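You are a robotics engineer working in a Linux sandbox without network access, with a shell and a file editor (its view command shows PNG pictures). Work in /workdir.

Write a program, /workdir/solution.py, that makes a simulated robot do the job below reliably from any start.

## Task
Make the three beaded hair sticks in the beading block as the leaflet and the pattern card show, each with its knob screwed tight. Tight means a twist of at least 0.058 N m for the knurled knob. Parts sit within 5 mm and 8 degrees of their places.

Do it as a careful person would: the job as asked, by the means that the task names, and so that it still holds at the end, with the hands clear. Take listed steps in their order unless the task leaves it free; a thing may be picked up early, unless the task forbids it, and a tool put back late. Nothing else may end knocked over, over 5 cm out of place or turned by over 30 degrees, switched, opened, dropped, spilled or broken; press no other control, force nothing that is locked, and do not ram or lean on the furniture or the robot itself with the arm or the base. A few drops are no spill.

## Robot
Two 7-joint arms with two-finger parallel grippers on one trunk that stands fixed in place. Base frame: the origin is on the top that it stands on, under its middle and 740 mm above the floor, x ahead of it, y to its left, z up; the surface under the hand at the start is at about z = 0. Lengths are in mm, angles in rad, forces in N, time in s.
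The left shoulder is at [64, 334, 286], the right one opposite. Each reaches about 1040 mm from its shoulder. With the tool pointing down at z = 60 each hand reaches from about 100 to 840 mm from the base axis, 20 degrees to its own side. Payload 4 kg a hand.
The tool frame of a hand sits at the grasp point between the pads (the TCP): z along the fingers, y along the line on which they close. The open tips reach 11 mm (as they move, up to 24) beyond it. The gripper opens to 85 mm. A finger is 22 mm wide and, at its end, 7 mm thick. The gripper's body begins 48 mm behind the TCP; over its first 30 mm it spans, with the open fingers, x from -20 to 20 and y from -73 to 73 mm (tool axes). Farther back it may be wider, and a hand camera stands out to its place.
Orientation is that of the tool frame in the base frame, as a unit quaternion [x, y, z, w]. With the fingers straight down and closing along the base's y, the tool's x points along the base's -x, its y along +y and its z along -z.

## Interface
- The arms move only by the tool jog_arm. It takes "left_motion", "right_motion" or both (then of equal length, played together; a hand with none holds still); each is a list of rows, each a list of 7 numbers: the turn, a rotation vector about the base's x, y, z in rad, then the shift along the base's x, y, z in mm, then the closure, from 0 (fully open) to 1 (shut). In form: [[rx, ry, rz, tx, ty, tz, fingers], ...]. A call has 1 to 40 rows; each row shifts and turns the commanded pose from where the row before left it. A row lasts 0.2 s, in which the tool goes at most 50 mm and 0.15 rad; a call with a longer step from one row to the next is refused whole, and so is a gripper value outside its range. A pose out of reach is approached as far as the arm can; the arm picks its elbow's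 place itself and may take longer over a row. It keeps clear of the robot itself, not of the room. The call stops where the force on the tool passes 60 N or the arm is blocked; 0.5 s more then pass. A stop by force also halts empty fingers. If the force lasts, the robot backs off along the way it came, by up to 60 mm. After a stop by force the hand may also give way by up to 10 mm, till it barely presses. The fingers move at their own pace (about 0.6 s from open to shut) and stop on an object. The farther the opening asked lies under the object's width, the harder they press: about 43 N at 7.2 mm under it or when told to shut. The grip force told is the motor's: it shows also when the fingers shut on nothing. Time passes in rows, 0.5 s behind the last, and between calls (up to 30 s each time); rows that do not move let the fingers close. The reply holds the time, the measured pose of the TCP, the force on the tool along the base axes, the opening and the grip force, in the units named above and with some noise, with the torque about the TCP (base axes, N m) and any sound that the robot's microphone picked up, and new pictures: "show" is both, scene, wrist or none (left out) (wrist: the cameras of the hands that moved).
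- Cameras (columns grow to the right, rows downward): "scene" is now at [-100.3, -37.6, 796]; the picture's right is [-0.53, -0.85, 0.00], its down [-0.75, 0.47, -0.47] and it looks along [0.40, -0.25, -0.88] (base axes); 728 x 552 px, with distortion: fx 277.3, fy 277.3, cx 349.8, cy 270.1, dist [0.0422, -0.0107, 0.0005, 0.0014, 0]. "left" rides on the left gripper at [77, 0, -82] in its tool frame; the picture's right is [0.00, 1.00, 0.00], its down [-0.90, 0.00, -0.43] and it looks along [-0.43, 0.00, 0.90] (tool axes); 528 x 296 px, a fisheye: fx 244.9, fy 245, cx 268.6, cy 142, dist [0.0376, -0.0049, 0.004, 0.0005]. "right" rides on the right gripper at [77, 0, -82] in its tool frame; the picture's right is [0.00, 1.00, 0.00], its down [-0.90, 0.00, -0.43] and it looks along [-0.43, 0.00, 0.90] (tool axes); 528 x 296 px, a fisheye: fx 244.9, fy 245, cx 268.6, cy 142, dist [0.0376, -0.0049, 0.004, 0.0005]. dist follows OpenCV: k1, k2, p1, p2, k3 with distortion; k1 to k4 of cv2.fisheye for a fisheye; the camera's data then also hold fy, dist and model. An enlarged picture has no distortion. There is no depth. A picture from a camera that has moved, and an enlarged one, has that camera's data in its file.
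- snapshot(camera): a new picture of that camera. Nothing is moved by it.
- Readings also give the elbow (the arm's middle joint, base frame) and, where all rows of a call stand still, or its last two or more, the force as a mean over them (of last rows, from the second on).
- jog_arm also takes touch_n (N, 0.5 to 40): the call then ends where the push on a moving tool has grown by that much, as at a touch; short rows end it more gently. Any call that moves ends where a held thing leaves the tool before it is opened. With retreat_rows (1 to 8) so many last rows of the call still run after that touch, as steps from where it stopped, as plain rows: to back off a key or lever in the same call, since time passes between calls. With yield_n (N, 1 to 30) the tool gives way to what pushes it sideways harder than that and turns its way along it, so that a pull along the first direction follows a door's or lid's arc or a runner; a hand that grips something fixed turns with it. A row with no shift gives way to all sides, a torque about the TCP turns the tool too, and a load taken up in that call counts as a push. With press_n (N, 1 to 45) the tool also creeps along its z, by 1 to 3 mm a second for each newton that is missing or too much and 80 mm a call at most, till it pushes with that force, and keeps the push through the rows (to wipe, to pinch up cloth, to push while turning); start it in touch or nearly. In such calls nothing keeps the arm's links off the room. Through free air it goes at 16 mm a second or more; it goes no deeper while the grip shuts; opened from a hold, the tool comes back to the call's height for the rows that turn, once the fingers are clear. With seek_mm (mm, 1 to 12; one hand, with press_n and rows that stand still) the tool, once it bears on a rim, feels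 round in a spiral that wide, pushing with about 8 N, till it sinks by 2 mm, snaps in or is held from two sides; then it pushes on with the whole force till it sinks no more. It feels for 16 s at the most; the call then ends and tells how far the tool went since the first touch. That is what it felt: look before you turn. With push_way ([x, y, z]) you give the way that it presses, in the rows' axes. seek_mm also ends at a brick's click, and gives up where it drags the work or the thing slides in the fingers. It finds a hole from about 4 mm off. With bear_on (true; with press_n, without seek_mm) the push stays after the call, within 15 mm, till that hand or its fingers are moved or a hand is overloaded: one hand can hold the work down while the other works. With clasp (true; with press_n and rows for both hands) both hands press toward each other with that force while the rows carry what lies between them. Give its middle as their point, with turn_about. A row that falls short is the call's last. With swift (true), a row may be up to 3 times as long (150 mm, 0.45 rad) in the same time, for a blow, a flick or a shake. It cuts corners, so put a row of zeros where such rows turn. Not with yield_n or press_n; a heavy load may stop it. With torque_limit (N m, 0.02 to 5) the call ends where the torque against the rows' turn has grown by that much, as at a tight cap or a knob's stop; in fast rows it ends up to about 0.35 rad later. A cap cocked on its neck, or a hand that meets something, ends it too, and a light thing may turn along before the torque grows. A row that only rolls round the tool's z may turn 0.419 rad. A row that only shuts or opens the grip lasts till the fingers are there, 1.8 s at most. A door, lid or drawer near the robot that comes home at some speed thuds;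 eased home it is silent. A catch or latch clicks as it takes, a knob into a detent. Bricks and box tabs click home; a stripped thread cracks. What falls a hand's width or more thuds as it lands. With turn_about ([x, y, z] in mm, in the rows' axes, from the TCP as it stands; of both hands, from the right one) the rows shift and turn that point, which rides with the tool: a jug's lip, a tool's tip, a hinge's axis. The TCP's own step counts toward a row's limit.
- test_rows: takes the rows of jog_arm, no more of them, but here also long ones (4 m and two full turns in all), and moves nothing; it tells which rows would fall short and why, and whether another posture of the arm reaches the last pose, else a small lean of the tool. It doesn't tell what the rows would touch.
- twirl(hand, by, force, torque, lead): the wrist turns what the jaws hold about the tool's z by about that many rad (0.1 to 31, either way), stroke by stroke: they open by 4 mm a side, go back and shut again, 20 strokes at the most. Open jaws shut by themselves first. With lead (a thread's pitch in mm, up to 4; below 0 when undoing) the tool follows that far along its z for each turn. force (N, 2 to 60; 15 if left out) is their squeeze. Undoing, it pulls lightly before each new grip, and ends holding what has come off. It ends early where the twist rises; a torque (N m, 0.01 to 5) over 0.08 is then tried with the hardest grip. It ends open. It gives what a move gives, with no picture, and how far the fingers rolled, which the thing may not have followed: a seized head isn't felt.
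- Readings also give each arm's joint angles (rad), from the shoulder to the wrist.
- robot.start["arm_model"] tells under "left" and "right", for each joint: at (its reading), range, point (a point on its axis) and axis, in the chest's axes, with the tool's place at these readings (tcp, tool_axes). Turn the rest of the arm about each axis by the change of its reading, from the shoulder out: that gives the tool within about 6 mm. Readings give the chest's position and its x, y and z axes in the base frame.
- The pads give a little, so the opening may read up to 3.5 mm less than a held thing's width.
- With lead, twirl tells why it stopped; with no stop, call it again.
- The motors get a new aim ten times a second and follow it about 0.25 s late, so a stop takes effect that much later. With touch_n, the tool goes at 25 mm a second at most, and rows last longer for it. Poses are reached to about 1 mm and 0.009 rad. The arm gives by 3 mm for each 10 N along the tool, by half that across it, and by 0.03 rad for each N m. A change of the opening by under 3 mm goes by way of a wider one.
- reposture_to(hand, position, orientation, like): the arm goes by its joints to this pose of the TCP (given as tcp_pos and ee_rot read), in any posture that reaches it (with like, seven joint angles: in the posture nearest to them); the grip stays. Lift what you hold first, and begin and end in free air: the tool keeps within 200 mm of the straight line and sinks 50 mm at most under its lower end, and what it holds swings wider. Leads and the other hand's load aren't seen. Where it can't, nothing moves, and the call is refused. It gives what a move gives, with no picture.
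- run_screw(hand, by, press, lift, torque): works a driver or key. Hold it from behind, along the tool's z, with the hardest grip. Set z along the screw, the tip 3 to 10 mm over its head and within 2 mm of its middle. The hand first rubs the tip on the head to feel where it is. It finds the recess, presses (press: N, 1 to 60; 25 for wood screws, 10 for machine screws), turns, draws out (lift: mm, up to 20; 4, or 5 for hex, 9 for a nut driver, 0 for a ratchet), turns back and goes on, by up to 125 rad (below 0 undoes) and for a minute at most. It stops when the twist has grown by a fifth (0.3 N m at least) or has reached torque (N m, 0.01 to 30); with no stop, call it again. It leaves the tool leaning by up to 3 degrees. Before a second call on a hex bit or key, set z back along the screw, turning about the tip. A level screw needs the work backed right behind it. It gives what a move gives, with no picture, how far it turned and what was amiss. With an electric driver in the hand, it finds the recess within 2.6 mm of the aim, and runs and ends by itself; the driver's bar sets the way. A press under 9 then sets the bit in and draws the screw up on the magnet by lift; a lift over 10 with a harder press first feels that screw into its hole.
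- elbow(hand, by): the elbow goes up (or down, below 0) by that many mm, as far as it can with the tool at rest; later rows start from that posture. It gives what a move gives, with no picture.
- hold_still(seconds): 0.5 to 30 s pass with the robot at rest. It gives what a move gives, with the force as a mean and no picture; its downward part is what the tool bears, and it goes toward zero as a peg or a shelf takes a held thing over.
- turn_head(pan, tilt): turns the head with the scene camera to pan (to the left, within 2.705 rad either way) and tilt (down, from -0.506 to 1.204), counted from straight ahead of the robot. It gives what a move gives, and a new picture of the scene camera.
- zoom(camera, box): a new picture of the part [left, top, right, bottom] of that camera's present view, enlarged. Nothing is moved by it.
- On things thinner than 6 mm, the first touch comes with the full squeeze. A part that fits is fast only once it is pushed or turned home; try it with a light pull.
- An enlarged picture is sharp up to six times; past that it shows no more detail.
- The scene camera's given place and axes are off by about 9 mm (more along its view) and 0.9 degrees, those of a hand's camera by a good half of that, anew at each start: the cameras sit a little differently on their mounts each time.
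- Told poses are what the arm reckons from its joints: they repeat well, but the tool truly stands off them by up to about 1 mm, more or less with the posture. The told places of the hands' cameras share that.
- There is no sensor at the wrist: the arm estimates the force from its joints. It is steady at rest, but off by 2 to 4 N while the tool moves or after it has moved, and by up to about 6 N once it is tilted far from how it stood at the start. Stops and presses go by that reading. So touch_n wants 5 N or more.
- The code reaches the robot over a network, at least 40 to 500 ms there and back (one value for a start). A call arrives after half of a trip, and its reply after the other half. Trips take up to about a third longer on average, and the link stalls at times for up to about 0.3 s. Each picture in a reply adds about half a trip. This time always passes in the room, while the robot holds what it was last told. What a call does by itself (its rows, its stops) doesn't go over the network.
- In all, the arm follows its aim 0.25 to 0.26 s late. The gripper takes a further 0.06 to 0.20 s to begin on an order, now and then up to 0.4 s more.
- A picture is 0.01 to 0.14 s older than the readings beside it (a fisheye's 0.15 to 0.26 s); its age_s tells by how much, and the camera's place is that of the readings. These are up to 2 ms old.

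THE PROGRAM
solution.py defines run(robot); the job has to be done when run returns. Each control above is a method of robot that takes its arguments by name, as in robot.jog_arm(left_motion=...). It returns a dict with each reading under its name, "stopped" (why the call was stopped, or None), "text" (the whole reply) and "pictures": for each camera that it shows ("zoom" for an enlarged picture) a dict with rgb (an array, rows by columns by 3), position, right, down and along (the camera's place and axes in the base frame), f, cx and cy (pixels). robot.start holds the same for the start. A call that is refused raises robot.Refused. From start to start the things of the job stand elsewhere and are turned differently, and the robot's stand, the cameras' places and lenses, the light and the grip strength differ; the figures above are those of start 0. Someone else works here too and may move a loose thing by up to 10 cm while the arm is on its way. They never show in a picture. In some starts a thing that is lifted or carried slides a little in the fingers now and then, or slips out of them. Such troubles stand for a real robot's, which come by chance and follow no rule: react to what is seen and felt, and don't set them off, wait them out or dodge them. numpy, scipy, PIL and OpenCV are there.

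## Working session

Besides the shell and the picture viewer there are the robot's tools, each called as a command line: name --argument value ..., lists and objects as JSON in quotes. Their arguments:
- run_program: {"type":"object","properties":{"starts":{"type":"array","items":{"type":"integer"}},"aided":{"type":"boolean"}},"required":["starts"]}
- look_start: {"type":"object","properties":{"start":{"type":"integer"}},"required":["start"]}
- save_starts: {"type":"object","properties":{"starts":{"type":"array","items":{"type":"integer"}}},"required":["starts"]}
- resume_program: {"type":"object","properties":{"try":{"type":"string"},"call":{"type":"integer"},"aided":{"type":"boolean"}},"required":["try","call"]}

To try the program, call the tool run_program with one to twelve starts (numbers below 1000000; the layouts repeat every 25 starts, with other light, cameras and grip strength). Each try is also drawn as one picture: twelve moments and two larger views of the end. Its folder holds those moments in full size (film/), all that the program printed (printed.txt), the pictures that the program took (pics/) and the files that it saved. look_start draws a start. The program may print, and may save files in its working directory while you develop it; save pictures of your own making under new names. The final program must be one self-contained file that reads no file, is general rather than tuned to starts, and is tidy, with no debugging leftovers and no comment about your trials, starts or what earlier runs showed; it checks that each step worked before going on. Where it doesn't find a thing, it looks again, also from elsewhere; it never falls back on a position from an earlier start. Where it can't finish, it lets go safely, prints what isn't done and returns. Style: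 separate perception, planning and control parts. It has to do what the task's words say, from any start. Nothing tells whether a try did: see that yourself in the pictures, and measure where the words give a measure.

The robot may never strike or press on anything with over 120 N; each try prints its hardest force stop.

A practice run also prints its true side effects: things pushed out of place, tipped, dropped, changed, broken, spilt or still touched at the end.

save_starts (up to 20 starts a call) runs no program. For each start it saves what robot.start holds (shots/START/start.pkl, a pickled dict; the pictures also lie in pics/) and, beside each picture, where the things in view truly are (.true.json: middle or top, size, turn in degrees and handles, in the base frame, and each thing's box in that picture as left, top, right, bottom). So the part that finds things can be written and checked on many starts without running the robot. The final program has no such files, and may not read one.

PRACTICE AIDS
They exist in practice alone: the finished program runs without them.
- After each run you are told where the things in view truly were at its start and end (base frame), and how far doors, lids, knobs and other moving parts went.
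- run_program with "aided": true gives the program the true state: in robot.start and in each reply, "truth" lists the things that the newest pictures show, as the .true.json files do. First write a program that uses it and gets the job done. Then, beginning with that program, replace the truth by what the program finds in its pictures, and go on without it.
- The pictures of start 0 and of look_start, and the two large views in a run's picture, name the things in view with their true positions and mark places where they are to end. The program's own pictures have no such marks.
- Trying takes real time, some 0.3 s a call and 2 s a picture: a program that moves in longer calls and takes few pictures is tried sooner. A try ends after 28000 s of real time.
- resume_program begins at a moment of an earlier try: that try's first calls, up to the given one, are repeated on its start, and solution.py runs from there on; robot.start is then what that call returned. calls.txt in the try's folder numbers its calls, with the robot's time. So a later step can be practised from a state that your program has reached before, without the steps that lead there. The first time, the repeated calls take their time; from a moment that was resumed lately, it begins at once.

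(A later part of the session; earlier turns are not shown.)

```bash
cd /workdir; cat dev/base.py dev/kinlib.py dev/cam.py dev/mk.sh dev/mont.py
```

```text
import math, pickle
import numpy as np
import cv2
from scipy.spatial.transform import Rotation as Rot

UP = np.array([0., 0., 1.])
def unit(v):
    v = np.asarray(v, float); return v / np.linalg.norm(v)
def heading(a):
    return np.array([math.cos(a), math.sin(a), 0.])
def tool_frame(az, lean=0.0):
    """Camera side (tool x) toward azimuth az; lean>0 tips the fingers toward the camera side."""
    h = heading(az)
    z = -UP * math.cos(lean) + h * math.sin(lean)
    x = h * math.cos(lean) + UP * math.sin(lean)
    return np.column_stack([x, np.cross(z, x), z])

class Hand:
    def __init__(self, robot, side):
        self.robot, self.side = robot, side
        self.closure = 0.0
        self.take(robot.start)
        self.cp, self.cR = self.p.copy(), self.R.copy()
    def take(self, r):
        s = self.side
        if s + '_tcp_pos' in r:
            self.p = np.array(r[s + '_tcp_pos'], float)
            self.R = Rot.from_quat(r[s + '_ee_rot']).as_matrix()
            self.q = np.array(r[s + '_joint angles'])
            self.opening = r[s + '_opening']
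            self.force = np.array(r[s + '_ft_force'])
        self.last = r
        return r
    def rows(self, p, R, step=40., turn=0.13, closure=None):
        c = self.closure if closure is None else closure
        d = np.asarray(p, float) - self.p
        w = Rot.from_matrix(R @ self.R.T).as_rotvec()
        n = max(1, math.ceil(np.linalg.norm(d) / step), math.ceil(np.linalg.norm(w) / turn))
        return [[*(w / n), *(d / n), c]] * n
    def jog(self, rows, **kw):
        rows = [[float(x) for x in r] for r in rows]
        self.closure = rows[-1][6]
        return self.take(self.robot.jog_arm(**{self.side + '_motion': rows}, **kw))
    def go(self, p, R=None, step=40., turn=0.13, closure=None, **kw):
        R = self.R if R is None else R
        r = self.jog(self.rows(p, R, step, turn, closure), **kw)
        e = self.p - p; a = Rot.from_matrix(self.R @ R.T).as_rotvec()
        print(self.side, 'go', np.round(p, 1), 'err', np.round(e, 1), np.round(a, 3), 'q', self.q, 'F', self.force, r['stopped'], 't', r['t'], 'open', self.opening, extra(r))
        return r
    def grip(self, opening):
        return self.jog([[0, 0, 0, 0, 0, 0, 1 - opening / 85.]])

K = .5 ** .5
def W(u, v, z):
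    return np.array([(u + v) * K, (v - u) * K, z])
np.set_printoptions(precision=3, suppress=True, linewidth=200)
STD = ('t', 'left_', 'right_', 'chest', 'head', 'stopped', 'text', 'pictures', 'truth', 'left joints', 'right joints')
def extra(r):
    e = {k: v for k, v in r.items() if not (k == 't' or k.startswith(STD[1:]))}
    lines = [l for l in r['text'].split('\n') if not l.startswith(('t:',) + STD[1:])]
    return lines
def truth(r, name):
    return [(t['centre'], t['tilt'], t['foot_top_z']) for t in r.get('truth', []) if name in t['name']]
def zoom_at(robot, hand, P, half=44):
    c = hand.R.T @ (np.asarray(P) - hand.p) - [77, 0, -82]
    x, y, z = c[1], -0.902 * c[0] - 0.431 * c[2], -0.431 * c[0] + 0.902 * c[2]
    th = math.atan2(math.hypot(x, y), z); k = 245 * th * (1 + 0.0376 * th * th) / max(math.hypot(x, y), 1e-6)
    u, v = 268.6 + k * x, 142 + k * y
    u = min(max(u, half), 528 - half); v = min(max(v, half), 296 - half)
    return robot.zoom(camera=hand.side, box=[int(u - half), int(v - half), int(u + half), int(v + half)])
def still(hand, n=2, **kw):
    return hand.jog([[0, 0, 0, 0, 0, 0, hand.closure]] * n, **kw)
d = math.radians
import numpy as np, pickle, math
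from scipy.spatial.transform import Rotation as Rot
def rotm(w):
    return Rot.from_rotvec(w).as_matrix()
class Kin:
    def __init__(s, start, side):
        m = start['arm_model'][side]
        c, A = np.array(start['chest position']), np.array(start['chest axes'])
        s.q0 = np.array(m['at']); s.pts = c + np.array(m['point']) @ A; s.ax = np.array(m['axis']) @ A
        s.ax /= np.linalg.norm(s.ax, axis=1)[:, None]
        s.tcp = c + np.array(m['tcp']) @ A; s.R = Rot.from_matrix((np.array(m['tool_axes']) @ A).T).as_matrix(); s.lim = np.array(m['range'])
    def fk(s, q):
        R, t = np.eye(3), np.zeros(3); P, A = [], []
        for p, a, dq in zip(s.pts, s.ax, q - s.q0):
            P.append(R @ p + t); A.append(R @ a)
            Rn = R @ rotm(a * dq); t = P[-1] - Rn @ p; R = Rn
        return np.array(P), np.array(A), R @ s.tcp + t, R @ s.R
    def step(s, q, p, R, W=np.ones(7), it=3):
        for _ in range(it):
            P, A, tp, tR = s.fk(q)
            J = np.vstack([np.cross(A, tp - P).T / 300, A.T]) * W
            e = np.r_[(p - tp) / 300, Rot.from_matrix(R @ tR.T).as_rotvec()]
            q = q + W * (J.T @ np.linalg.solve(J @ J.T + 1e-5 * np.eye(6), e))
        return q
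    def follow(s, q, p, R, W=np.ones(7), n=20):
        _, _, p0, R0 = s.fk(q); w = Rot.from_matrix(R @ R0.T).as_rotvec()
        for k in range(1, n + 1):
            q = s.step(q, p0 + (p - p0) * k / n, rotm(w * k / n) @ R0, W, 2)
        return q
def rz(a): c, s = math.cos(a), math.sin(a); return np.array([[c, -s, 0], [s, c, 0], [0, 0, 1.]])
def ry(a): c, s = math.cos(a), math.sin(a); return np.array([[c, 0, s], [0, 1., 0], [-s, 0, c]])
def wrap(a): return (a + math.pi) % (2 * math.pi) - math.pi
def ik(K, p, R, swivel=0., flip=False):
    P, A, tp, R0 = K.fk(np.zeros(7)); sg = np.where(np.arange(7) % 2, A[:, 1], A[:, 2]).round()
    S = np.array([P[0, 0], P[0, 1], P[1, 2]]); a, b, c = P[3, 2] - P[1, 2], P[5, 2] - P[3, 2], tp[2] - P[5, 2]
    Wr = p - c * R[:, 2] - S; dd = np.linalg.norm(Wr); n = Wr / dd
    if dd > a + b - 1: return None
    al = (a * a + dd * dd - b * b) / 2 / dd; side = np.cross([0, 0, 1.], n); side /= np.linalg.norm(side)
    E = al * n + math.sqrt(a * a - al * al) * (math.cos(swivel) * np.cross(n, side) + math.sin(swivel) * side)
    q1 = math.atan2(E[1], E[0]); q2 = math.acos(E[2] / a)
    if E[:2] @ n[:2] < 0: q1, q2 = wrap(q1 + math.pi), -q2
    F = rz(q1) @ ry(q2); f = F.T @ (Wr - E) / b
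    q3, q4 = math.atan2(f[1], f[0]), math.acos(f[2])
    M = (F @ rz(q3) @ ry(q4)).T @ R @ R0.T
    q5, q6, q7 = math.atan2(M[1, 2], M[0, 2]), math.acos(M[2, 2]), math.atan2(M[2, 1], -M[2, 0])
    if flip: q5, q6, q7 = wrap(q5 + math.pi), -q6, wrap(q7 + math.pi)
    return K.step(np.array([q1, q2, q3, q4, q5, q6, q7]) * sg, p, R)
import json, numpy as np, cv2
class Cam:
    def __init__(s, d):
        s.p=np.array(d['position'],float)
        R=np.column_stack([d['right'],d['down'],d['along']]).astype(float)
        u,_,v=np.linalg.svd(R); s.R=u@v
        s.K=np.array([[d['f'],0,d['cx']-.5],[0,d.get('fy',d['f']),d['cy']-.5],[0,0,1.]])
        s.model=d.get('model'); s.dist=np.array(d.get('dist',[0,0,0,0,0]),float)
    def ray(s,px):
        px=np.array(px,float).reshape(-1,1,2)
        n=cv2.fisheye.undistortPoints(px,s.K,s.dist) if s.model=='fisheye' else cv2.undistortPoints(px,s.K,s.dist)
        n=n.reshape(-1,2); d=np.c_[n,np.ones(len(n))]@s.R.T
        return d/np.linalg.norm(d,axis=1)[:,None]
    def on(s,px,z):
        d=s.ray(px); return s.p+d*((z-s.p[2])/d[:,2])[:,None]
    def proj(s,P):
        c=((np.array(P,float).reshape(-1,3)-s.p)@s.R).reshape(-1,1,3)
        z=np.zeros(3)
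        return (cv2.fisheye.projectPoints(c,z,z,s.K,s.dist) if s.model=='fisheye' else cv2.projectPoints(c,z,z,s.K,s.dist))[0].reshape(-1,2)
def load(f):
    return cv2.imread(f+'.png'), Cam(json.load(open(f+'.json')))
def tri(obs):
    A=np.zeros((3,3));b=np.zeros(3)
    for c,px in obs:
        d=c.ray(px)[0];M=np.eye(3)-np.outer(d,d);A+=M;b+=M@c.p
    return np.linalg.solve(A,b)
def uv(P):
    P=np.array(P,float); k=.5**.5
    return np.stack([(P[...,0]-P[...,1])*k,(P[...,0]+P[...,1])*k,P[...,2]],-1)
#!/bin/bash
cd /workdir; cat "$@" > solution.py
import sys, cv2, numpy as np
def mont(files, out, cols=3, w=None, labels=None):
    ims=[cv2.imread(f) if isinstance(f,str) else f for f in files]
    W=w or max(i.shape[1] for i in ims)
    ims=[cv2.resize(i,(W,int(round(i.shape[0]*W/i.shape[1]))),interpolation=cv2.INTER_AREA if W<i.shape[1] else cv2.INTER_CUBIC) for i in ims]
    for k,(i,f) in enumerate(zip(ims,files)):
        cv2.putText(i,labels[k] if labels else (f.split('/')[-1][:-4] if isinstance(f,str) else str(k)),(3,14),0,0.45,(0,0,255),1)
    rows=[]
    for k in range(0,len(ims),cols):
        r=ims[k:k+cols]; H=max(i.shape[0] for i in r)
        r=[np.pad(i,((0,H-i.shape[0]),(0,0),(0,0))) for i in r]
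        r+= [np.zeros((H,W,3),np.uint8)]*(cols-len(r))
        rows.append(np.hstack(r))
    cv2.imwrite(out,np.vstack(rows))
if __name__=='__main__':
    mont(sys.argv[3:],'/workdir/dev/m.png',int(sys.argv[1]),int(sys.argv[2]))
```

```bash
cd /workdir; cat dev/e3.py dev/e6.py; echo -------; cat dev/e9.py dev/e12.py dev/e13.py dev/e14.py
```

```text
def run(robot):
    R = Hand(robot, 'right'); L = Hand(robot, 'left')
    R.go(W(700, -150, 250), tool_frame(d(270)))
    L.go(W(250, 100, 380), tool_frame(d(250)))
    L.go(W(195, -32, 330), tool_frame(d(315)))
    L.go(W(195, -32, 90), tool_frame(d(315)), closure=1 - 30 / 85)
    still(L); zoom_at(robot, L, W(192, -32, 20), 60)
    U = W(1, 0, 0)
    for name, p, Rm in (('s1 plain', W(195, -128, 36), tool_frame(d(315))),
                        ('s1 roll15', W(195, -124, 36), Rot.from_rotvec(-U * d(15)).as_matrix() @ tool_frame(d(315))),
                        ('s1 roll25', W(195, -121, 35), Rot.from_rotvec(-U * d(25)).as_matrix() @ tool_frame(d(315))),
                        ('s1 roll25 lean15', W(199, -121, 35), Rot.from_rotvec(-U * d(25)).as_matrix() @ tool_frame(d(315), d(-15))),
                        ('s2 plain', W(195, -80, 36), tool_frame(d(315))),
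                        ('s2 lean15', W(195, -80, 36), tool_frame(d(315), d(-15))),
                        ('s1 shaft', W(150, -128, 36), tool_frame(d(315)))):
        print(name, robot.test_rows(left_motion=[[float(x) for x in r] for r in L.rows(p, Rm, 1000, 3)])['text'])
    L.go(W(195, -31.8, 36), tool_frame(d(315)), step=15, touch_n=10)
    r = L.grip(0); print(r['left_opening'], r['left_grasp_force'], extra(r))
    L.go(W(195, -31.8, 150), tool_frame(d(315)), step=20)
    r = still(L, show='wrist'); print(truth(r, 'stick'), L.p)
    L.go(W(300, -40, 220), tool_frame(d(315), d(20)))
    L.go(W(430, -40, 200), tool_frame(d(315), d(90)))
    for name, p, Rm in [('h1 lean%d yaw%d z%d' % (l, y, z), W(355, -40, z) - 16 * tool_frame(d(315 + y), d(l))[:, 2], tool_frame(d(315 + y), d(l))) for l in (90, 75) for y in (-20, -10, 0, 10, 20) for z in (118, 175)]:
        print(name, robot.test_rows(left_motion=[[float(x) for x in r] for r in L.rows(p, Rm, 1000, 3)])['text'][:200])
    L.go(W(505 - 16, -40, 175), tool_frame(d(315), d(90)))
    L.go(W(505 - 16, -40, 170), tool_frame(d(315), d(90)))
    r = still(L, show='both'); print(truth(r, 'stick'), L.p)
    for z in (150, 135, 125, 115, 105):
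        r = L.go(W(505 - 16, -40, z), tool_frame(d(315), d(90)), step=4, touch_n=10)
        if r['stopped']: break
    r = still(L, show='wrist'); print(truth(r, 'stick'), L.p, L.force)
    r = L.grip(30); print(extra(r))
    r = still(L, show='wrist'); print(truth(r, 'stick'))
    L.go(W(440, -40, 125), tool_frame(d(315), d(90)))
    r = still(L, show='wrist'); print(truth(r, 'stick'))
    zoom_at(robot, L, W(505, -40, 160), 44)
    zoom_at(robot, L, W(505, -40, 110), 44)
import time
CAL = np.array([-0.26, -0.46, -0.32, -1.7, -2.33, 3.49])
def on(pic, px, z):
    Rc = np.column_stack([pic['right'], pic['down'], pic['along']])
    p = pic['position'] + Rc @ CAL[3:]; Rc = Rc @ Rot.from_rotvec(CAL[:3] / 100).as_matrix()
    dd = Rc @ [(px[0] + .5 - pic['cx']) / pic['f'], (px[1] + .5 - pic['cy']) / pic['f'], 1]
    return p + dd * (z - p[2]) / dd[2]
def find_tip(pic, h):
    hsv = cv2.cvtColor(cv2.GaussianBlur(pic['rgb'], (0, 0), 1), cv2.COLOR_RGB2HSV)
    m = ((hsv[..., 0] > 14) & (hsv[..., 0] < 28) & (hsv[..., 1] > 100)).astype(np.uint8)
    m[235:] = 0
    n, lab, st, cen = cv2.connectedComponentsWithStats(m)
    i = 1 + np.argmax(st[1:, 4]); ys, xs = np.nonzero(lab == i)
    y = ys.max(); x = xs[(ys > y - 25) & (ys < y - 12)].mean()
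    return on(pic, (x, y + .5), 173) + h * 1.3
def run(robot):
    R = Hand(robot, 'right')
    tip = np.array([326.6, -385.0, 173.])
    def fetch(p, az, w, z0=0):
        F = tool_frame(d(az))
        R.go([R.p[0], R.p[1], 240])
        R.go([p[0], p[1], 240], F, closure=1 - (w + 10) / 85)
        R.go([p[0], p[1], 75], F); time.sleep(.4)
        zoom_at(robot, R, p)
        R.go([p[0], p[1], 26 + z0], F, step=10, touch_n=8)
        r = R.grip(0); print('grip', r['right_opening'], r['right_grasp_force'], R.p, R.force)
        off = R.R.T @ (np.array([p[0], p[1], z0]) - R.p); off[1] = 0
        R.go([p[0], p[1], 240], F)
        return off
    def thread(off, zend, az=45):
        nonlocal tip
        F = tool_frame(d(az))
        for dx in (0, 1.3, -1.3):
            R.go([*tip[:2], 220], F); time.sleep(.5)
            pic = zoom_at(robot, R, R.p + [0, 0, -30])['pictures']['zoom']
            tip = find_tip(pic, heading(d(az))); print('tip', tip, 'dx', dx)
            t = tip - F @ (off + [dx, 0, 0])
            R.go(t + [0, 0, 3], F)
            r = R.go([*t[:2], zend], F, step=2, touch_n=6)
            r = still(R, show='wrist'); print(R.p, R.force, [(t['name'], t['centre'], t['tilt'], t['yaw'], t['foot_top_z']) for t in r['truth'] if t['centre'][2] > 50])
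            if R.p[2] < t[2] - 1.5 or zend > 190: return t
    def drop():
        r = R.grip(R.opening + 10); print(extra(r))
        R.go([R.p[0], R.p[1], 240])
        r = still(R, show='wrist'); print([(t['name'], t['centre'], t['tilt'], t['yaw'], t['foot_top_z']) for t in r['truth'] if t['centre'][2] > 50])
    thread(fetch([501, -459, 7], -56 + 45, 14), 142); drop()
    thread(fetch([547, -474, 7], 110 - 45, 14), 156); drop()
    thread(fetch([535, -750, 6], -71 + 90, 16), 170); drop()
    thread(fetch([402, -446, 13], -45, 19, 8), 182); drop()
    off = fetch([353, -659, 8], 0, 14)
    thread(off, 191)
    zoom_at(robot, R, R.p + [0, 0, -20])
-------
import time
def run(robot):
    R = Hand(robot, 'right'); R.closure = 1.0; L = Hand(robot, 'left')
    KL = Kin(START0, 'left')
    F = tool_frame(d(45))
    def show(r): print('   ', [(t['name'][:4], t['centre'], t['tilt'], t['yaw'], t['foot_top_z']) for t in r.get('truth', []) if t['centre'][2] > 50 and t['name'][:4] in ('hair', 'knur')])
    def repost(p, Rm):
        q = ik(KL, p, Rm)
        try:
            r = L.take(robot.reposture_to(hand='left', position=[float(x) for x in p], orientation=[float(x) for x in Rot.from_matrix(Rm).as_quat()], like=[float(x) for x in q]))
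            print('repost', q, L.q, L.p - p, r['t'], extra(r))
        except robot.Refused as e:
            print('refused', e)
    G = tool_frame(d(315 - 70 + 180), -d(45)); g = W(505, -40, 80) - 8 * G[:, 2]
    print(robot.start['t'], L.q)
    repost(g - 60 * G[:, 2] + [0, 0, 180], G)
    L.go(g - 60 * G[:, 2], G, closure=1 - 25 / 85, touch_n=10)
    time.sleep(.5); robot.snapshot(camera='left'); robot.snapshot(camera='scene')
    L.go(g, G, step=10, touch_n=10)
    r = L.grip(0); print(L.opening, L.force, extra(r))
    R.go([*W(505, -40, 0)[:2], 220], F); time.sleep(.5)
    r = zoom_at(robot, R, R.p + [0, 0, -30]); show(r)
    robot.snapshot(camera='left'); robot.snapshot(camera='scene')
import time
def run(robot):
    R = Hand(robot, 'right'); R.closure = 1.0; L = Hand(robot, 'left'); L.closure = 1 - 25 / 85
    def show(r): print('   ', [(t['name'][:4], t['centre'], t['tilt'], t['yaw'], t['foot_top_z']) for t in r.get('truth', []) if t['centre'][2] > 50 and t['name'][:4] in ('hair', 'knur')])
    goal = R.p[:2] + DXY; print(R.p, goal)
    R.jog([[0, 0, 0, *DXY, -19, 1]]); still(R, 1); print(R.p)
    R.jog([[0, 0, 0, *(goal - R.p[:2]) * .7, 0, 1]]); still(R, 1); print(R.p)
    r = R.jog([[0, 0, 0, 0, 0, -1, 1]] * 12, touch_n=8); print(R.p, R.force, r['stopped'])
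    r = still(R, 3); print(R.p, R.force); show(zoom_at(robot, R, R.p + [0, 0, -20]))
    if R.p[2] > 197.5: return
    R.jog([[0, 0, 0, *(W(505, -40, 0) - R.p)[:2], 0, 1]])
    L.grip(0); print(L.force, R.take(L.last)['right_ft_force'], R.p)
    for k in range(6):
        r = R.take(robot.twirl(hand='right', by=8, force=25, torque=0.075, lead=0.7))
        print(extra(r), R.p, R.force, r['right_moment'], R.opening, R.q[6], r['t'], r['stopped'])
        R.closure = 1 - R.opening / 85
        show(robot.zoom(camera='right', box=[220, 110, 320, 210]))
import time
def run(robot):
    R = Hand(robot, 'right'); R.closure = 1.0; L = Hand(robot, 'left'); L.closure = 1.
    def show(r): print('   ', len(r.get('truth', [])), [(t['name'][:4], t['centre'], t['yaw'], t['foot_top_z']) for t in r.get('truth', []) if t['centre'][2] > 50 and t['name'][:4] in ('hair', 'knur', 'disc')])
    OPEN, GRIP = 1 - 20 / 85, 1 - 11.6 / 85
    robot.turn_head(pan=2.0, tilt=0.); robot.zoom(camera='left', box=[0, 200, 60, 260])
    def look(): show(robot.zoom(camera='right', box=[224, 130, 312, 218]))
    def rep(tag, r): print(tag, R.p, R.force, r['right_moment'][2], R.opening, r['right_grasp_force'], R.q[[0, 2, 4, 6]], r['right_elbow'], r['t'], r['stopped'], extra(r))
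    look()
    r = R.jog([[0, 0, 0, 0, 0, 0, OPEN]] + [[0, 0, .4, 0, 0, 0, OPEN]] * 3 + [[0, 0, 0, 0, 0, 0, GRIP]]); rep('start', r)
    for k in range(8):
        r = R.jog([[0, 0, -.41, 0, 0, -.7 * .41 / 6.28 * (R.p[2] > 193), GRIP]] * 12); rep('turn', r)
        look()
        if r['stopped']: break
        r = R.jog([[0, 0, 0, 0, 0, 0, OPEN]] + [[0, 0, .41, 0, 0, 0, OPEN]] * 12 + [[0, 0, 0, 0, 0, 0, GRIP]]); rep('back', r)
    r = R.take(robot.twirl(hand='right', by=4, force=25, torque=0.075, lead=0.7)); rep('twirl', r)
    R.closure = 1 - R.opening / 85
    look()
import time
def run(robot):
    H = {s: Hand(robot, s) for s in ('left', 'right')}
    KK = {s: Kin(robot.start, s) for s in H}
    t0 = time.time(); log = open("log.txt", "w", buffering=1); last = [0]
    def repost(s, p, Rm):
        h = H[s]
        qs = [q for q in (ik(KK[s], p, Rm, 0, f) for f in (0, 1)) if q is not None and (np.abs(q) < KK[s].lim[:, 1]).all()]
        q = min(qs, key=lambda q: np.abs(q - h.q).sum()); q0 = h.q; t = h.last['t']
        try:
            r = h.take(robot.reposture_to(hand=s, position=[float(x) for x in p], orientation=[float(x) for x in Rot.from_matrix(Rm).as_quat()], like=[float(x) for x in q]))
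            log.write("%s dq %s dt %.1f qerr %.2f perr %s %s %s\n" % (s, np.round(q - q0, 1), r["t"] - last[0], np.abs(h.q - q).max(), np.round(h.p - p, 1), r["stopped"], extra(r))); last[0] = r["t"]
        except robot.Refused as e:
            print(s, 'refused', e)
        time.sleep(.4)
    def snap(s): robot.snapshot(camera=s)
    def zoom(s, box): robot.zoom(camera=s, box=box)
    robot.zoom(camera='scene', box=[243, 184, 485, 368])
    for u in (800, 620, 440):
        repost('right', W(u, -130, 340), tool_frame(d(225), d(-20))); snap('right')
    zoom('right', [176, 0, 352, 296]); zoom('right', [132, 30, 396, 178])
    for u in (450, 800):
        repost('right', W(u, -190, 330), tool_frame(d(225))); snap('right')
        zoom('right', [84, 0, 274, 190]); zoom('right', [254, 0, 444, 190])
    for u in (800, 450):
        repost('right', W(u, -20, 330), tool_frame(d(45))); snap('right')
        zoom('right', [84, 0, 274, 190]); zoom('right', [254, 0, 444, 190])
    for u, v, z, az in ((440, -40, 200, 45), (430, -40, 130, 45), (450, -40, 150, 315), (440, -50, 130, 235), (450, -70, 200, 235)):
        repost('right', W(u, v, z), tool_frame(d(az))); snap('right')
    repost('right', W(700, -250, 330), tool_frame(d(270)))
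    repost('left', W(300, 100, 400), tool_frame(d(270)))
    repost('left', W(300, -30, 330), tool_frame(d(315))); snap('left')
    for u, v, z, az, l in ((370, -30, 190, 260, 0), (370, -30, 170, 315, 20), (390, -40, 130, 315, 45), (400, -30, 150, 10, 10)):
        repost('left', W(u, v, z), tool_frame(d(az), d(l))); snap('left')
    repost('left', W(300, -40, 300), tool_frame(d(315)))
    repost('left', W(195, -50, 200), tool_frame(d(315))); snap('left'); zoom('left', [140, 0, 396, 256])
    repost('left', W(195, -32, 110), tool_frame(d(315))); snap('left'); zoom('left', [140, 30, 396, 286])
    repost('left', W(300, -40, 300), tool_frame(d(315)))
    repost('left', W(480, -40, 260), tool_frame(d(315), d(90))); snap('left')
    print('real', time.time() - t0)
```

```bash
cd /workdir; cat dev/t_cal2.py dev/t_leaf.py; ls runs/019_start6/pics | head -80; cat shots/0/pics/000_scene.true.json | head -c 1500
```

```text
exec(open('dev/t_cal.py').read().split("H0=")[0])
import copy
H0=np.array([W(u,-40,52) for u in (355,430,505)])
obs=[]
files=sorted(glob.glob('runs/008_start0/pics/*_right.png'))[1:]
for f in files:
    im,c=load(f[:-4])
    for k in range(3):
        h=hole(im,c,H0[k])
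        if h is not None: obs.append((c,k,h[0],f[-13:-10],h[1]))
def mod(c,x):
    c=copy.deepcopy(c); c.p=c.p+c.R@x[3:6]; c.R=c.R@Rot.from_rotvec(x[:3]/100).as_matrix()
    c.K[0,0]*=1+x[6]/100; c.K[1,1]*=1+x[6]/100; c.dist=c.dist+[x[7]/100,0,0,0]; return c
for free in (1e-3,3):
    def res(x):
        out=[]
        for c,k,px,_,_ in obs:
            c=mod(c,x); d=c.ray(px)[0]; e=x[8:].reshape(3,3)[k]-c.p
            out.append(((e-d*(e@d))@c.R)[:2])
        return np.r_[np.concatenate(out)/0.2,x[:3]/0.9,x[3:6]/5,x[6:8]/free]
    s=least_squares(res,np.r_[np.zeros(8),H0.ravel()])
    cov=np.linalg.inv(s.jac.T@s.jac)
    print(s.x[:8],'sd',np.sqrt(np.diag(cov))[:8],'rms',np.sqrt(np.mean(s.fun[:-8]**2))*.2); print(uv(s.x[8:].reshape(3,3)))
    last=None
    for o,r in zip(obs,s.fun[:-8].reshape(-1,2)*.2):
        print(('\n  '+o[3] if o[3]!=last else ''),o[1],r,end=''); last=o[3]
    print()
    zo=[]
    for f in sorted(glob.glob('runs/008_start0/pics/*_zoom.png')):
        im,c=load(f[:-4]); c=mod(c,s.x*np.r_[np.ones(7),0,np.ones(9)]) if False else mod2(c,s.x) if False else c
        c.p=c.p+c.R@s.x[3:6]; c.R=c.R@Rot.from_rotvec(s.x[:3]/100).as_matrix()
        o,pts,px=ortho(im,c,[500,-459,14],12,.08); zo.append(o)
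    cv2.imwrite('dev/m.png',np.vstack([np.hstack(zo[:4]),np.hstack(zo[4:8])]))
import sys; sys.path.insert(0,'dev')
from cam import *
import pickle
from scipy.optimize import least_squares
np.set_printoptions(precision=0,suppress=True,linewidth=200)
sift=cv2.SIFT_create(contrastThreshold=0.02)
def feats(im,s):
    g=cv2.resize(cv2.cvtColor(im,6),None,fx=s,fy=s,interpolation=cv2.INTER_CUBIC if s>1 else cv2.INTER_AREA)
    k,dsc=sift.detectAndCompute(g,None); return (np.array([p.pt for p in k])+.5)/s-.5,dsc
im0,c0=load('runs/003_start0/pics/001_zoom')
B0=np.array([108.,90.5,0]);B1=np.array([414.2,-221.2,0]);T1=np.array([520.4,-116.9,268.6])
ex=(B1-B0)/np.linalg.norm(B1-B0); ey=(T1-B1)/np.linalg.norm(T1-B1); n=np.cross(ex,ey)
p0,d0=feats(im0,.6); r=c0.ray(p0); P=c0.p+r*(((B0-c0.p)@n)/(r@n))[:,None]; L=np.c_[(P-B0)@ex,(P-B0)@ey]
ok=(L[:,0]>0)&(L[:,0]<437)&(L[:,1]>0)&(L[:,1]<307); L=L[ok]; d0=d0[ok]
for s in range(20):
    pic=pickle.load(open(f'shots/{s}/start.pkl','rb'))['pictures']['scene']; c=Cam(pic)
    p,dd=feats(pic['rgb'][...,::-1].copy(),2)
    m=[a for a,b in cv2.BFMatcher().knnMatch(d0,dd,2) if a.distance<.8*b.distance]
    a=L[[x.queryIdx for x in m]]; b=p[[x.trainIdx for x in m]]
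    H,inl=cv2.findHomography(a,b,cv2.RANSAC,3); a=a[inl.ravel()>0]; b=b[inl.ravel()>0]
    def pts(x,a):
        e=np.array([np.cos(x[2]),np.sin(x[2]),0]); f=np.array([-e[1]*np.cos(x[3]),e[0]*np.cos(x[3]),np.sin(x[3])])
        return np.array([x[0],x[1],0])+a[:,:1]*e+a[:,1:]*f
    sol=least_squares(lambda x:(c.proj(pts(x,a))-b).ravel(),[108,90,-.79,1.06],loss='soft_l1')
    C=uv(pts(sol.x,np.array([[0,0],[437,0],[0,307],[437,307.]])))
    print(s,len(a),'yaw %.0f lean %.0f'%(np.degrees(sol.x[2])+45,np.degrees(sol.x[3])),C[0,:2],C[1,:2],C[2],C[3])
000_left.json
000_left.png
000_right.json
000_right.png
000_scene.json
000_scene.png
001_zoom.json
001_zoom.png
003_right.json
003_right.png
006_right.json
006_right.png
009_right.json
009_right.png
010_zoom.json
010_zoom.png
011_zoom.json
011_zoom.png
013_right.json
013_right.png
014_zoom.json
014_zoom.png
016_zoom.json
016_zoom.png
018_right.json
018_right.png
019_zoom.json
019_zoom.png
021_zoom.json
021_zoom.png
024_right.json
024_right.png
025_zoom.json
025_zoom.png
026_zoom.json
026_zoom.png
029_right.json
029_right.png
030_zoom.json
030_zoom.png
031_zoom.json
031_zoom.png
033_right.json
033_right.png
036_right.json
036_right.png
039_right.json
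039_right.png
042_right.json
042_right.png
044_right.json
044_right.png
050_left.json
050_left.png
053_left.json
053_left.png
056_left.json
056_left.png
059_left.json
059_left.png
062_left.json
062_left.png
066_left.json
066_left.png
067_zoom.json
067_zoom.png
069_left.json
069_left.png
070_zoom.json
070_zoom.png
075_left.json
075_left.png
{"time_s": 0.0, "things": [{"name": "hair stick", "centre": [29.0, -210.0, 20.0], "size": [12.0, 12.0, 168.0], "yaw": 45.0, "tilt": 90, "foot_top_z": [12.0, 27.0], "box": [365, 310, 378, 370]}, {"name": "cube bead", "centre": [311.0, -245.0, 7.0], "size": [20.0, 20.0, 14.0], "yaw": -130.0, "tilt": 0, "foot_top_z": [0.0, 14.0], "box": [329, 256, 335, 263]}, {"name": "disc bead", "centre": [169.0, -393.0, 5.0], "size": [19.0, 19.0, 9.0], "yaw": -77.0, "tilt": 0, "foot_top_z": [0.0, 9.0]}, {"name": "barrel bead", "centre": [288.0, -425.0, 7.0], "size": [15.0, 15.0, 14.0], "yaw": -44.0, "tilt": 0, "foot_top_z": [0.0, 14.0], "box": [380, 238, 385, 243]}, {"name": "hexagon bead", "centre": [364.0, -455.0, 8.0], "size": [16.0, 18.0, 12.0], "yaw": -155.0, "tilt": 90, "foot_top_z": [0.0, 16.0], "box": [374, 218, 379, 224]}, {"name": "hair stick", "centre": [63.0, -176.0, 20.0], "size": [12.0, 12.0, 168.0], "yaw": 45.0, "tilt": 90, "foot_top_z": [12.0, 27.0], "box": [347, 306, 362, 365]}, {"name": "barrel bead", "centre": [195.0, -552.0, 7.0], "size": [15.0, 15.0, 14.0], "yaw": 27.0, "tilt": 0, "foot_top_z": [0.0, 14.0]}, {"name": "hexagon bead", "centre": [535.0, -750.0, 6.0], "size": [16.0, 18.0, 12.0], "yaw": -71.0, "tilt": 0, "foot_top_z": [0.0, 12.0]}, {"name": "cube bead", "centre": [501.0, -459.0, 7.0], "size": [20.0, 20.0, 14.0], "yaw": -56.0, "tilt": 0, "foot_top_z": [0.0, 14.0], "box": [355, 192, 359, 199]}, {"name": "disc bead", "centre":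 [129.0, -284.0, 5.0], "size": [19.0,
```

View /workdir/start0/pics/000_scene.png

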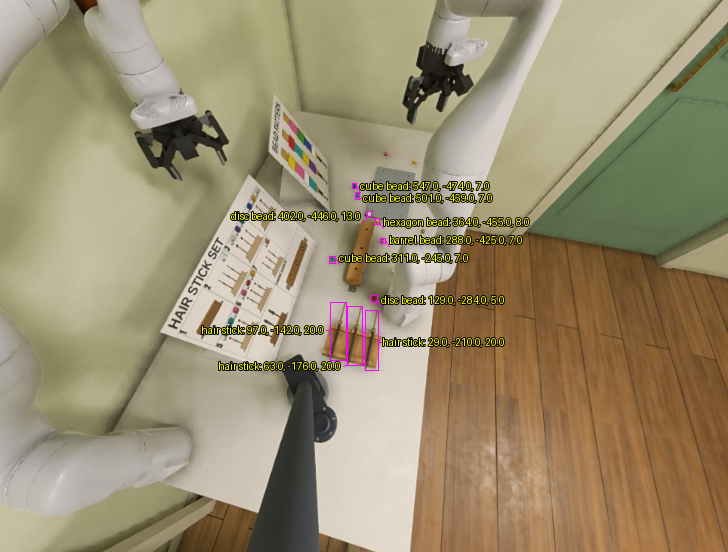

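```bash
cd /workdir; python3 dev/mont.py 4 480 $(ls runs/019_start6/pics/*.png | sed -n 4,23p)
```

```text
(no output)
```

View /workdir/dev/m.png

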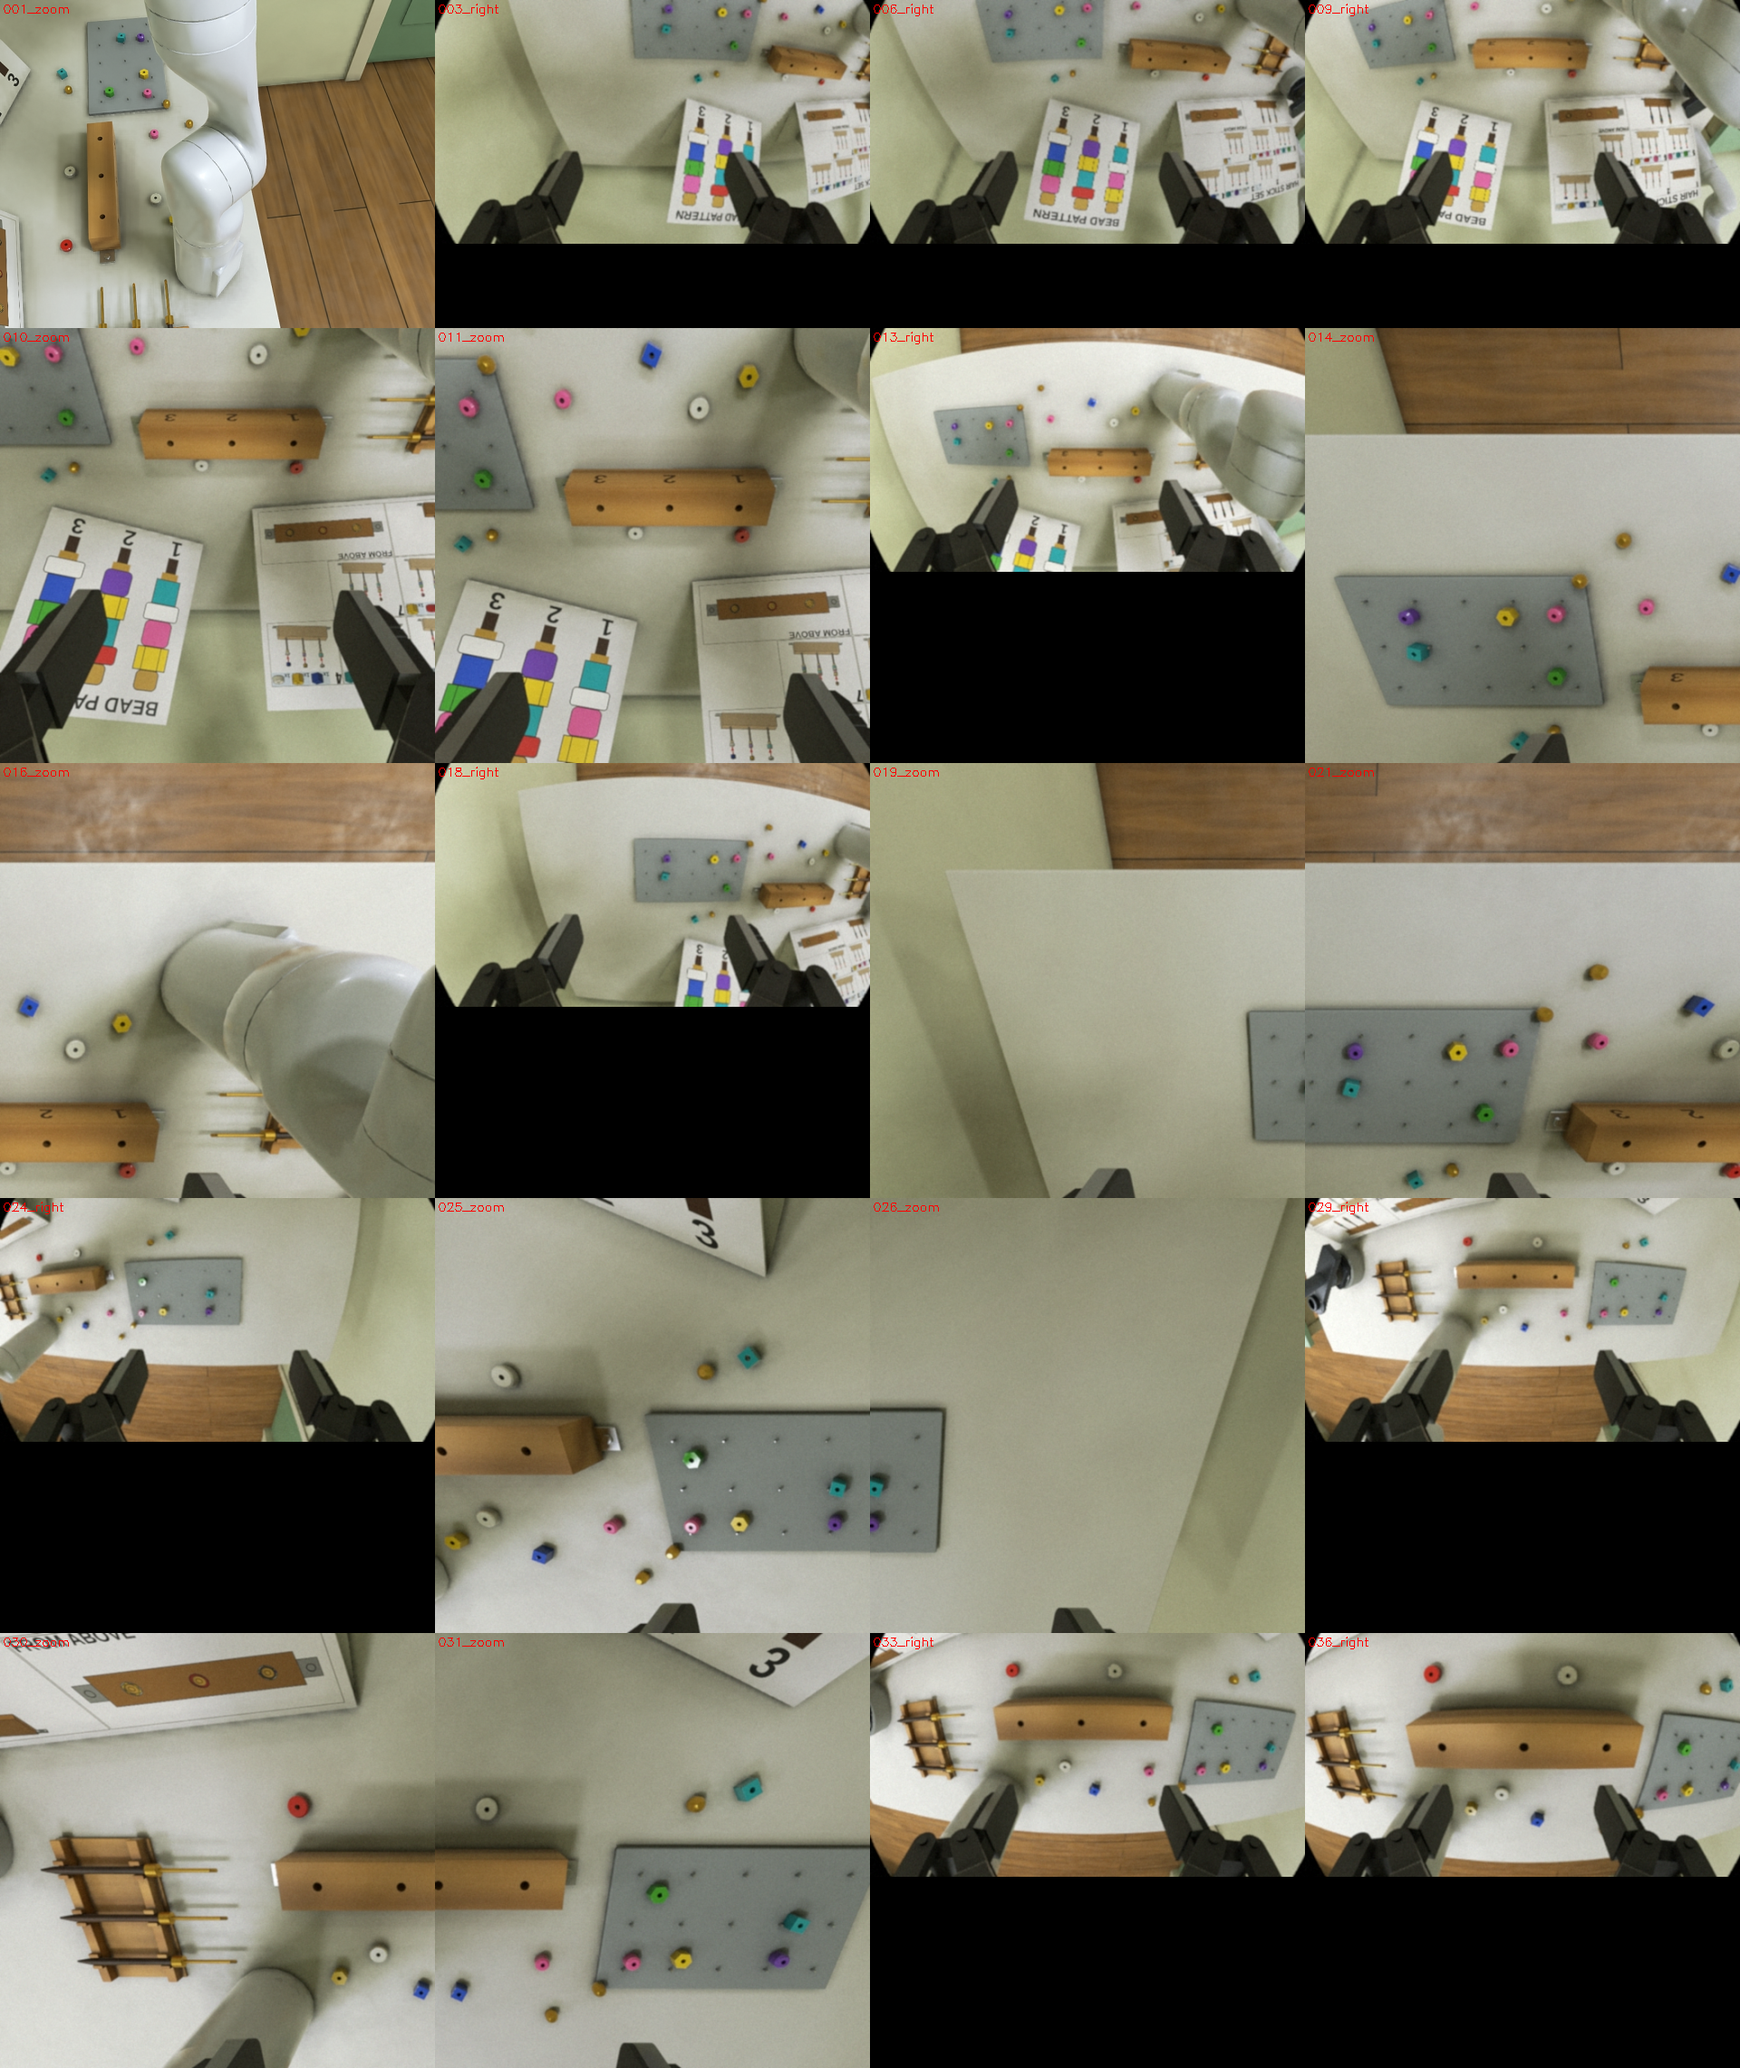

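View /workdir/dev/leaf.png

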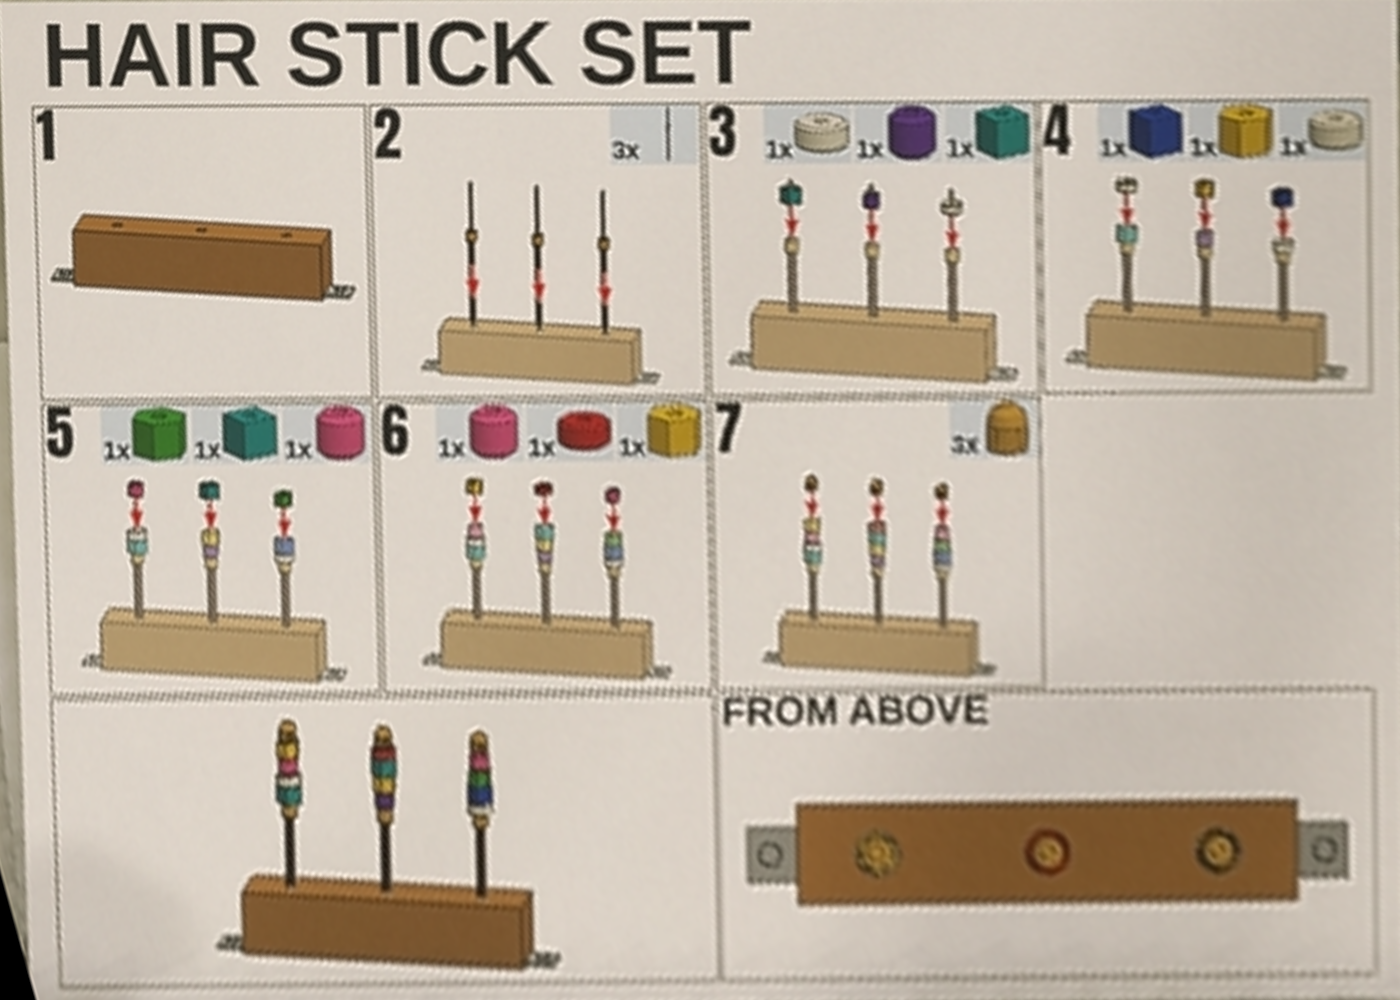

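```bash
cd /workdir; python3 dev/mont.py 4 480 $(ls runs/019_start6/pics/*.png | sed -n 24,36p)
```

```text
(no output)
```

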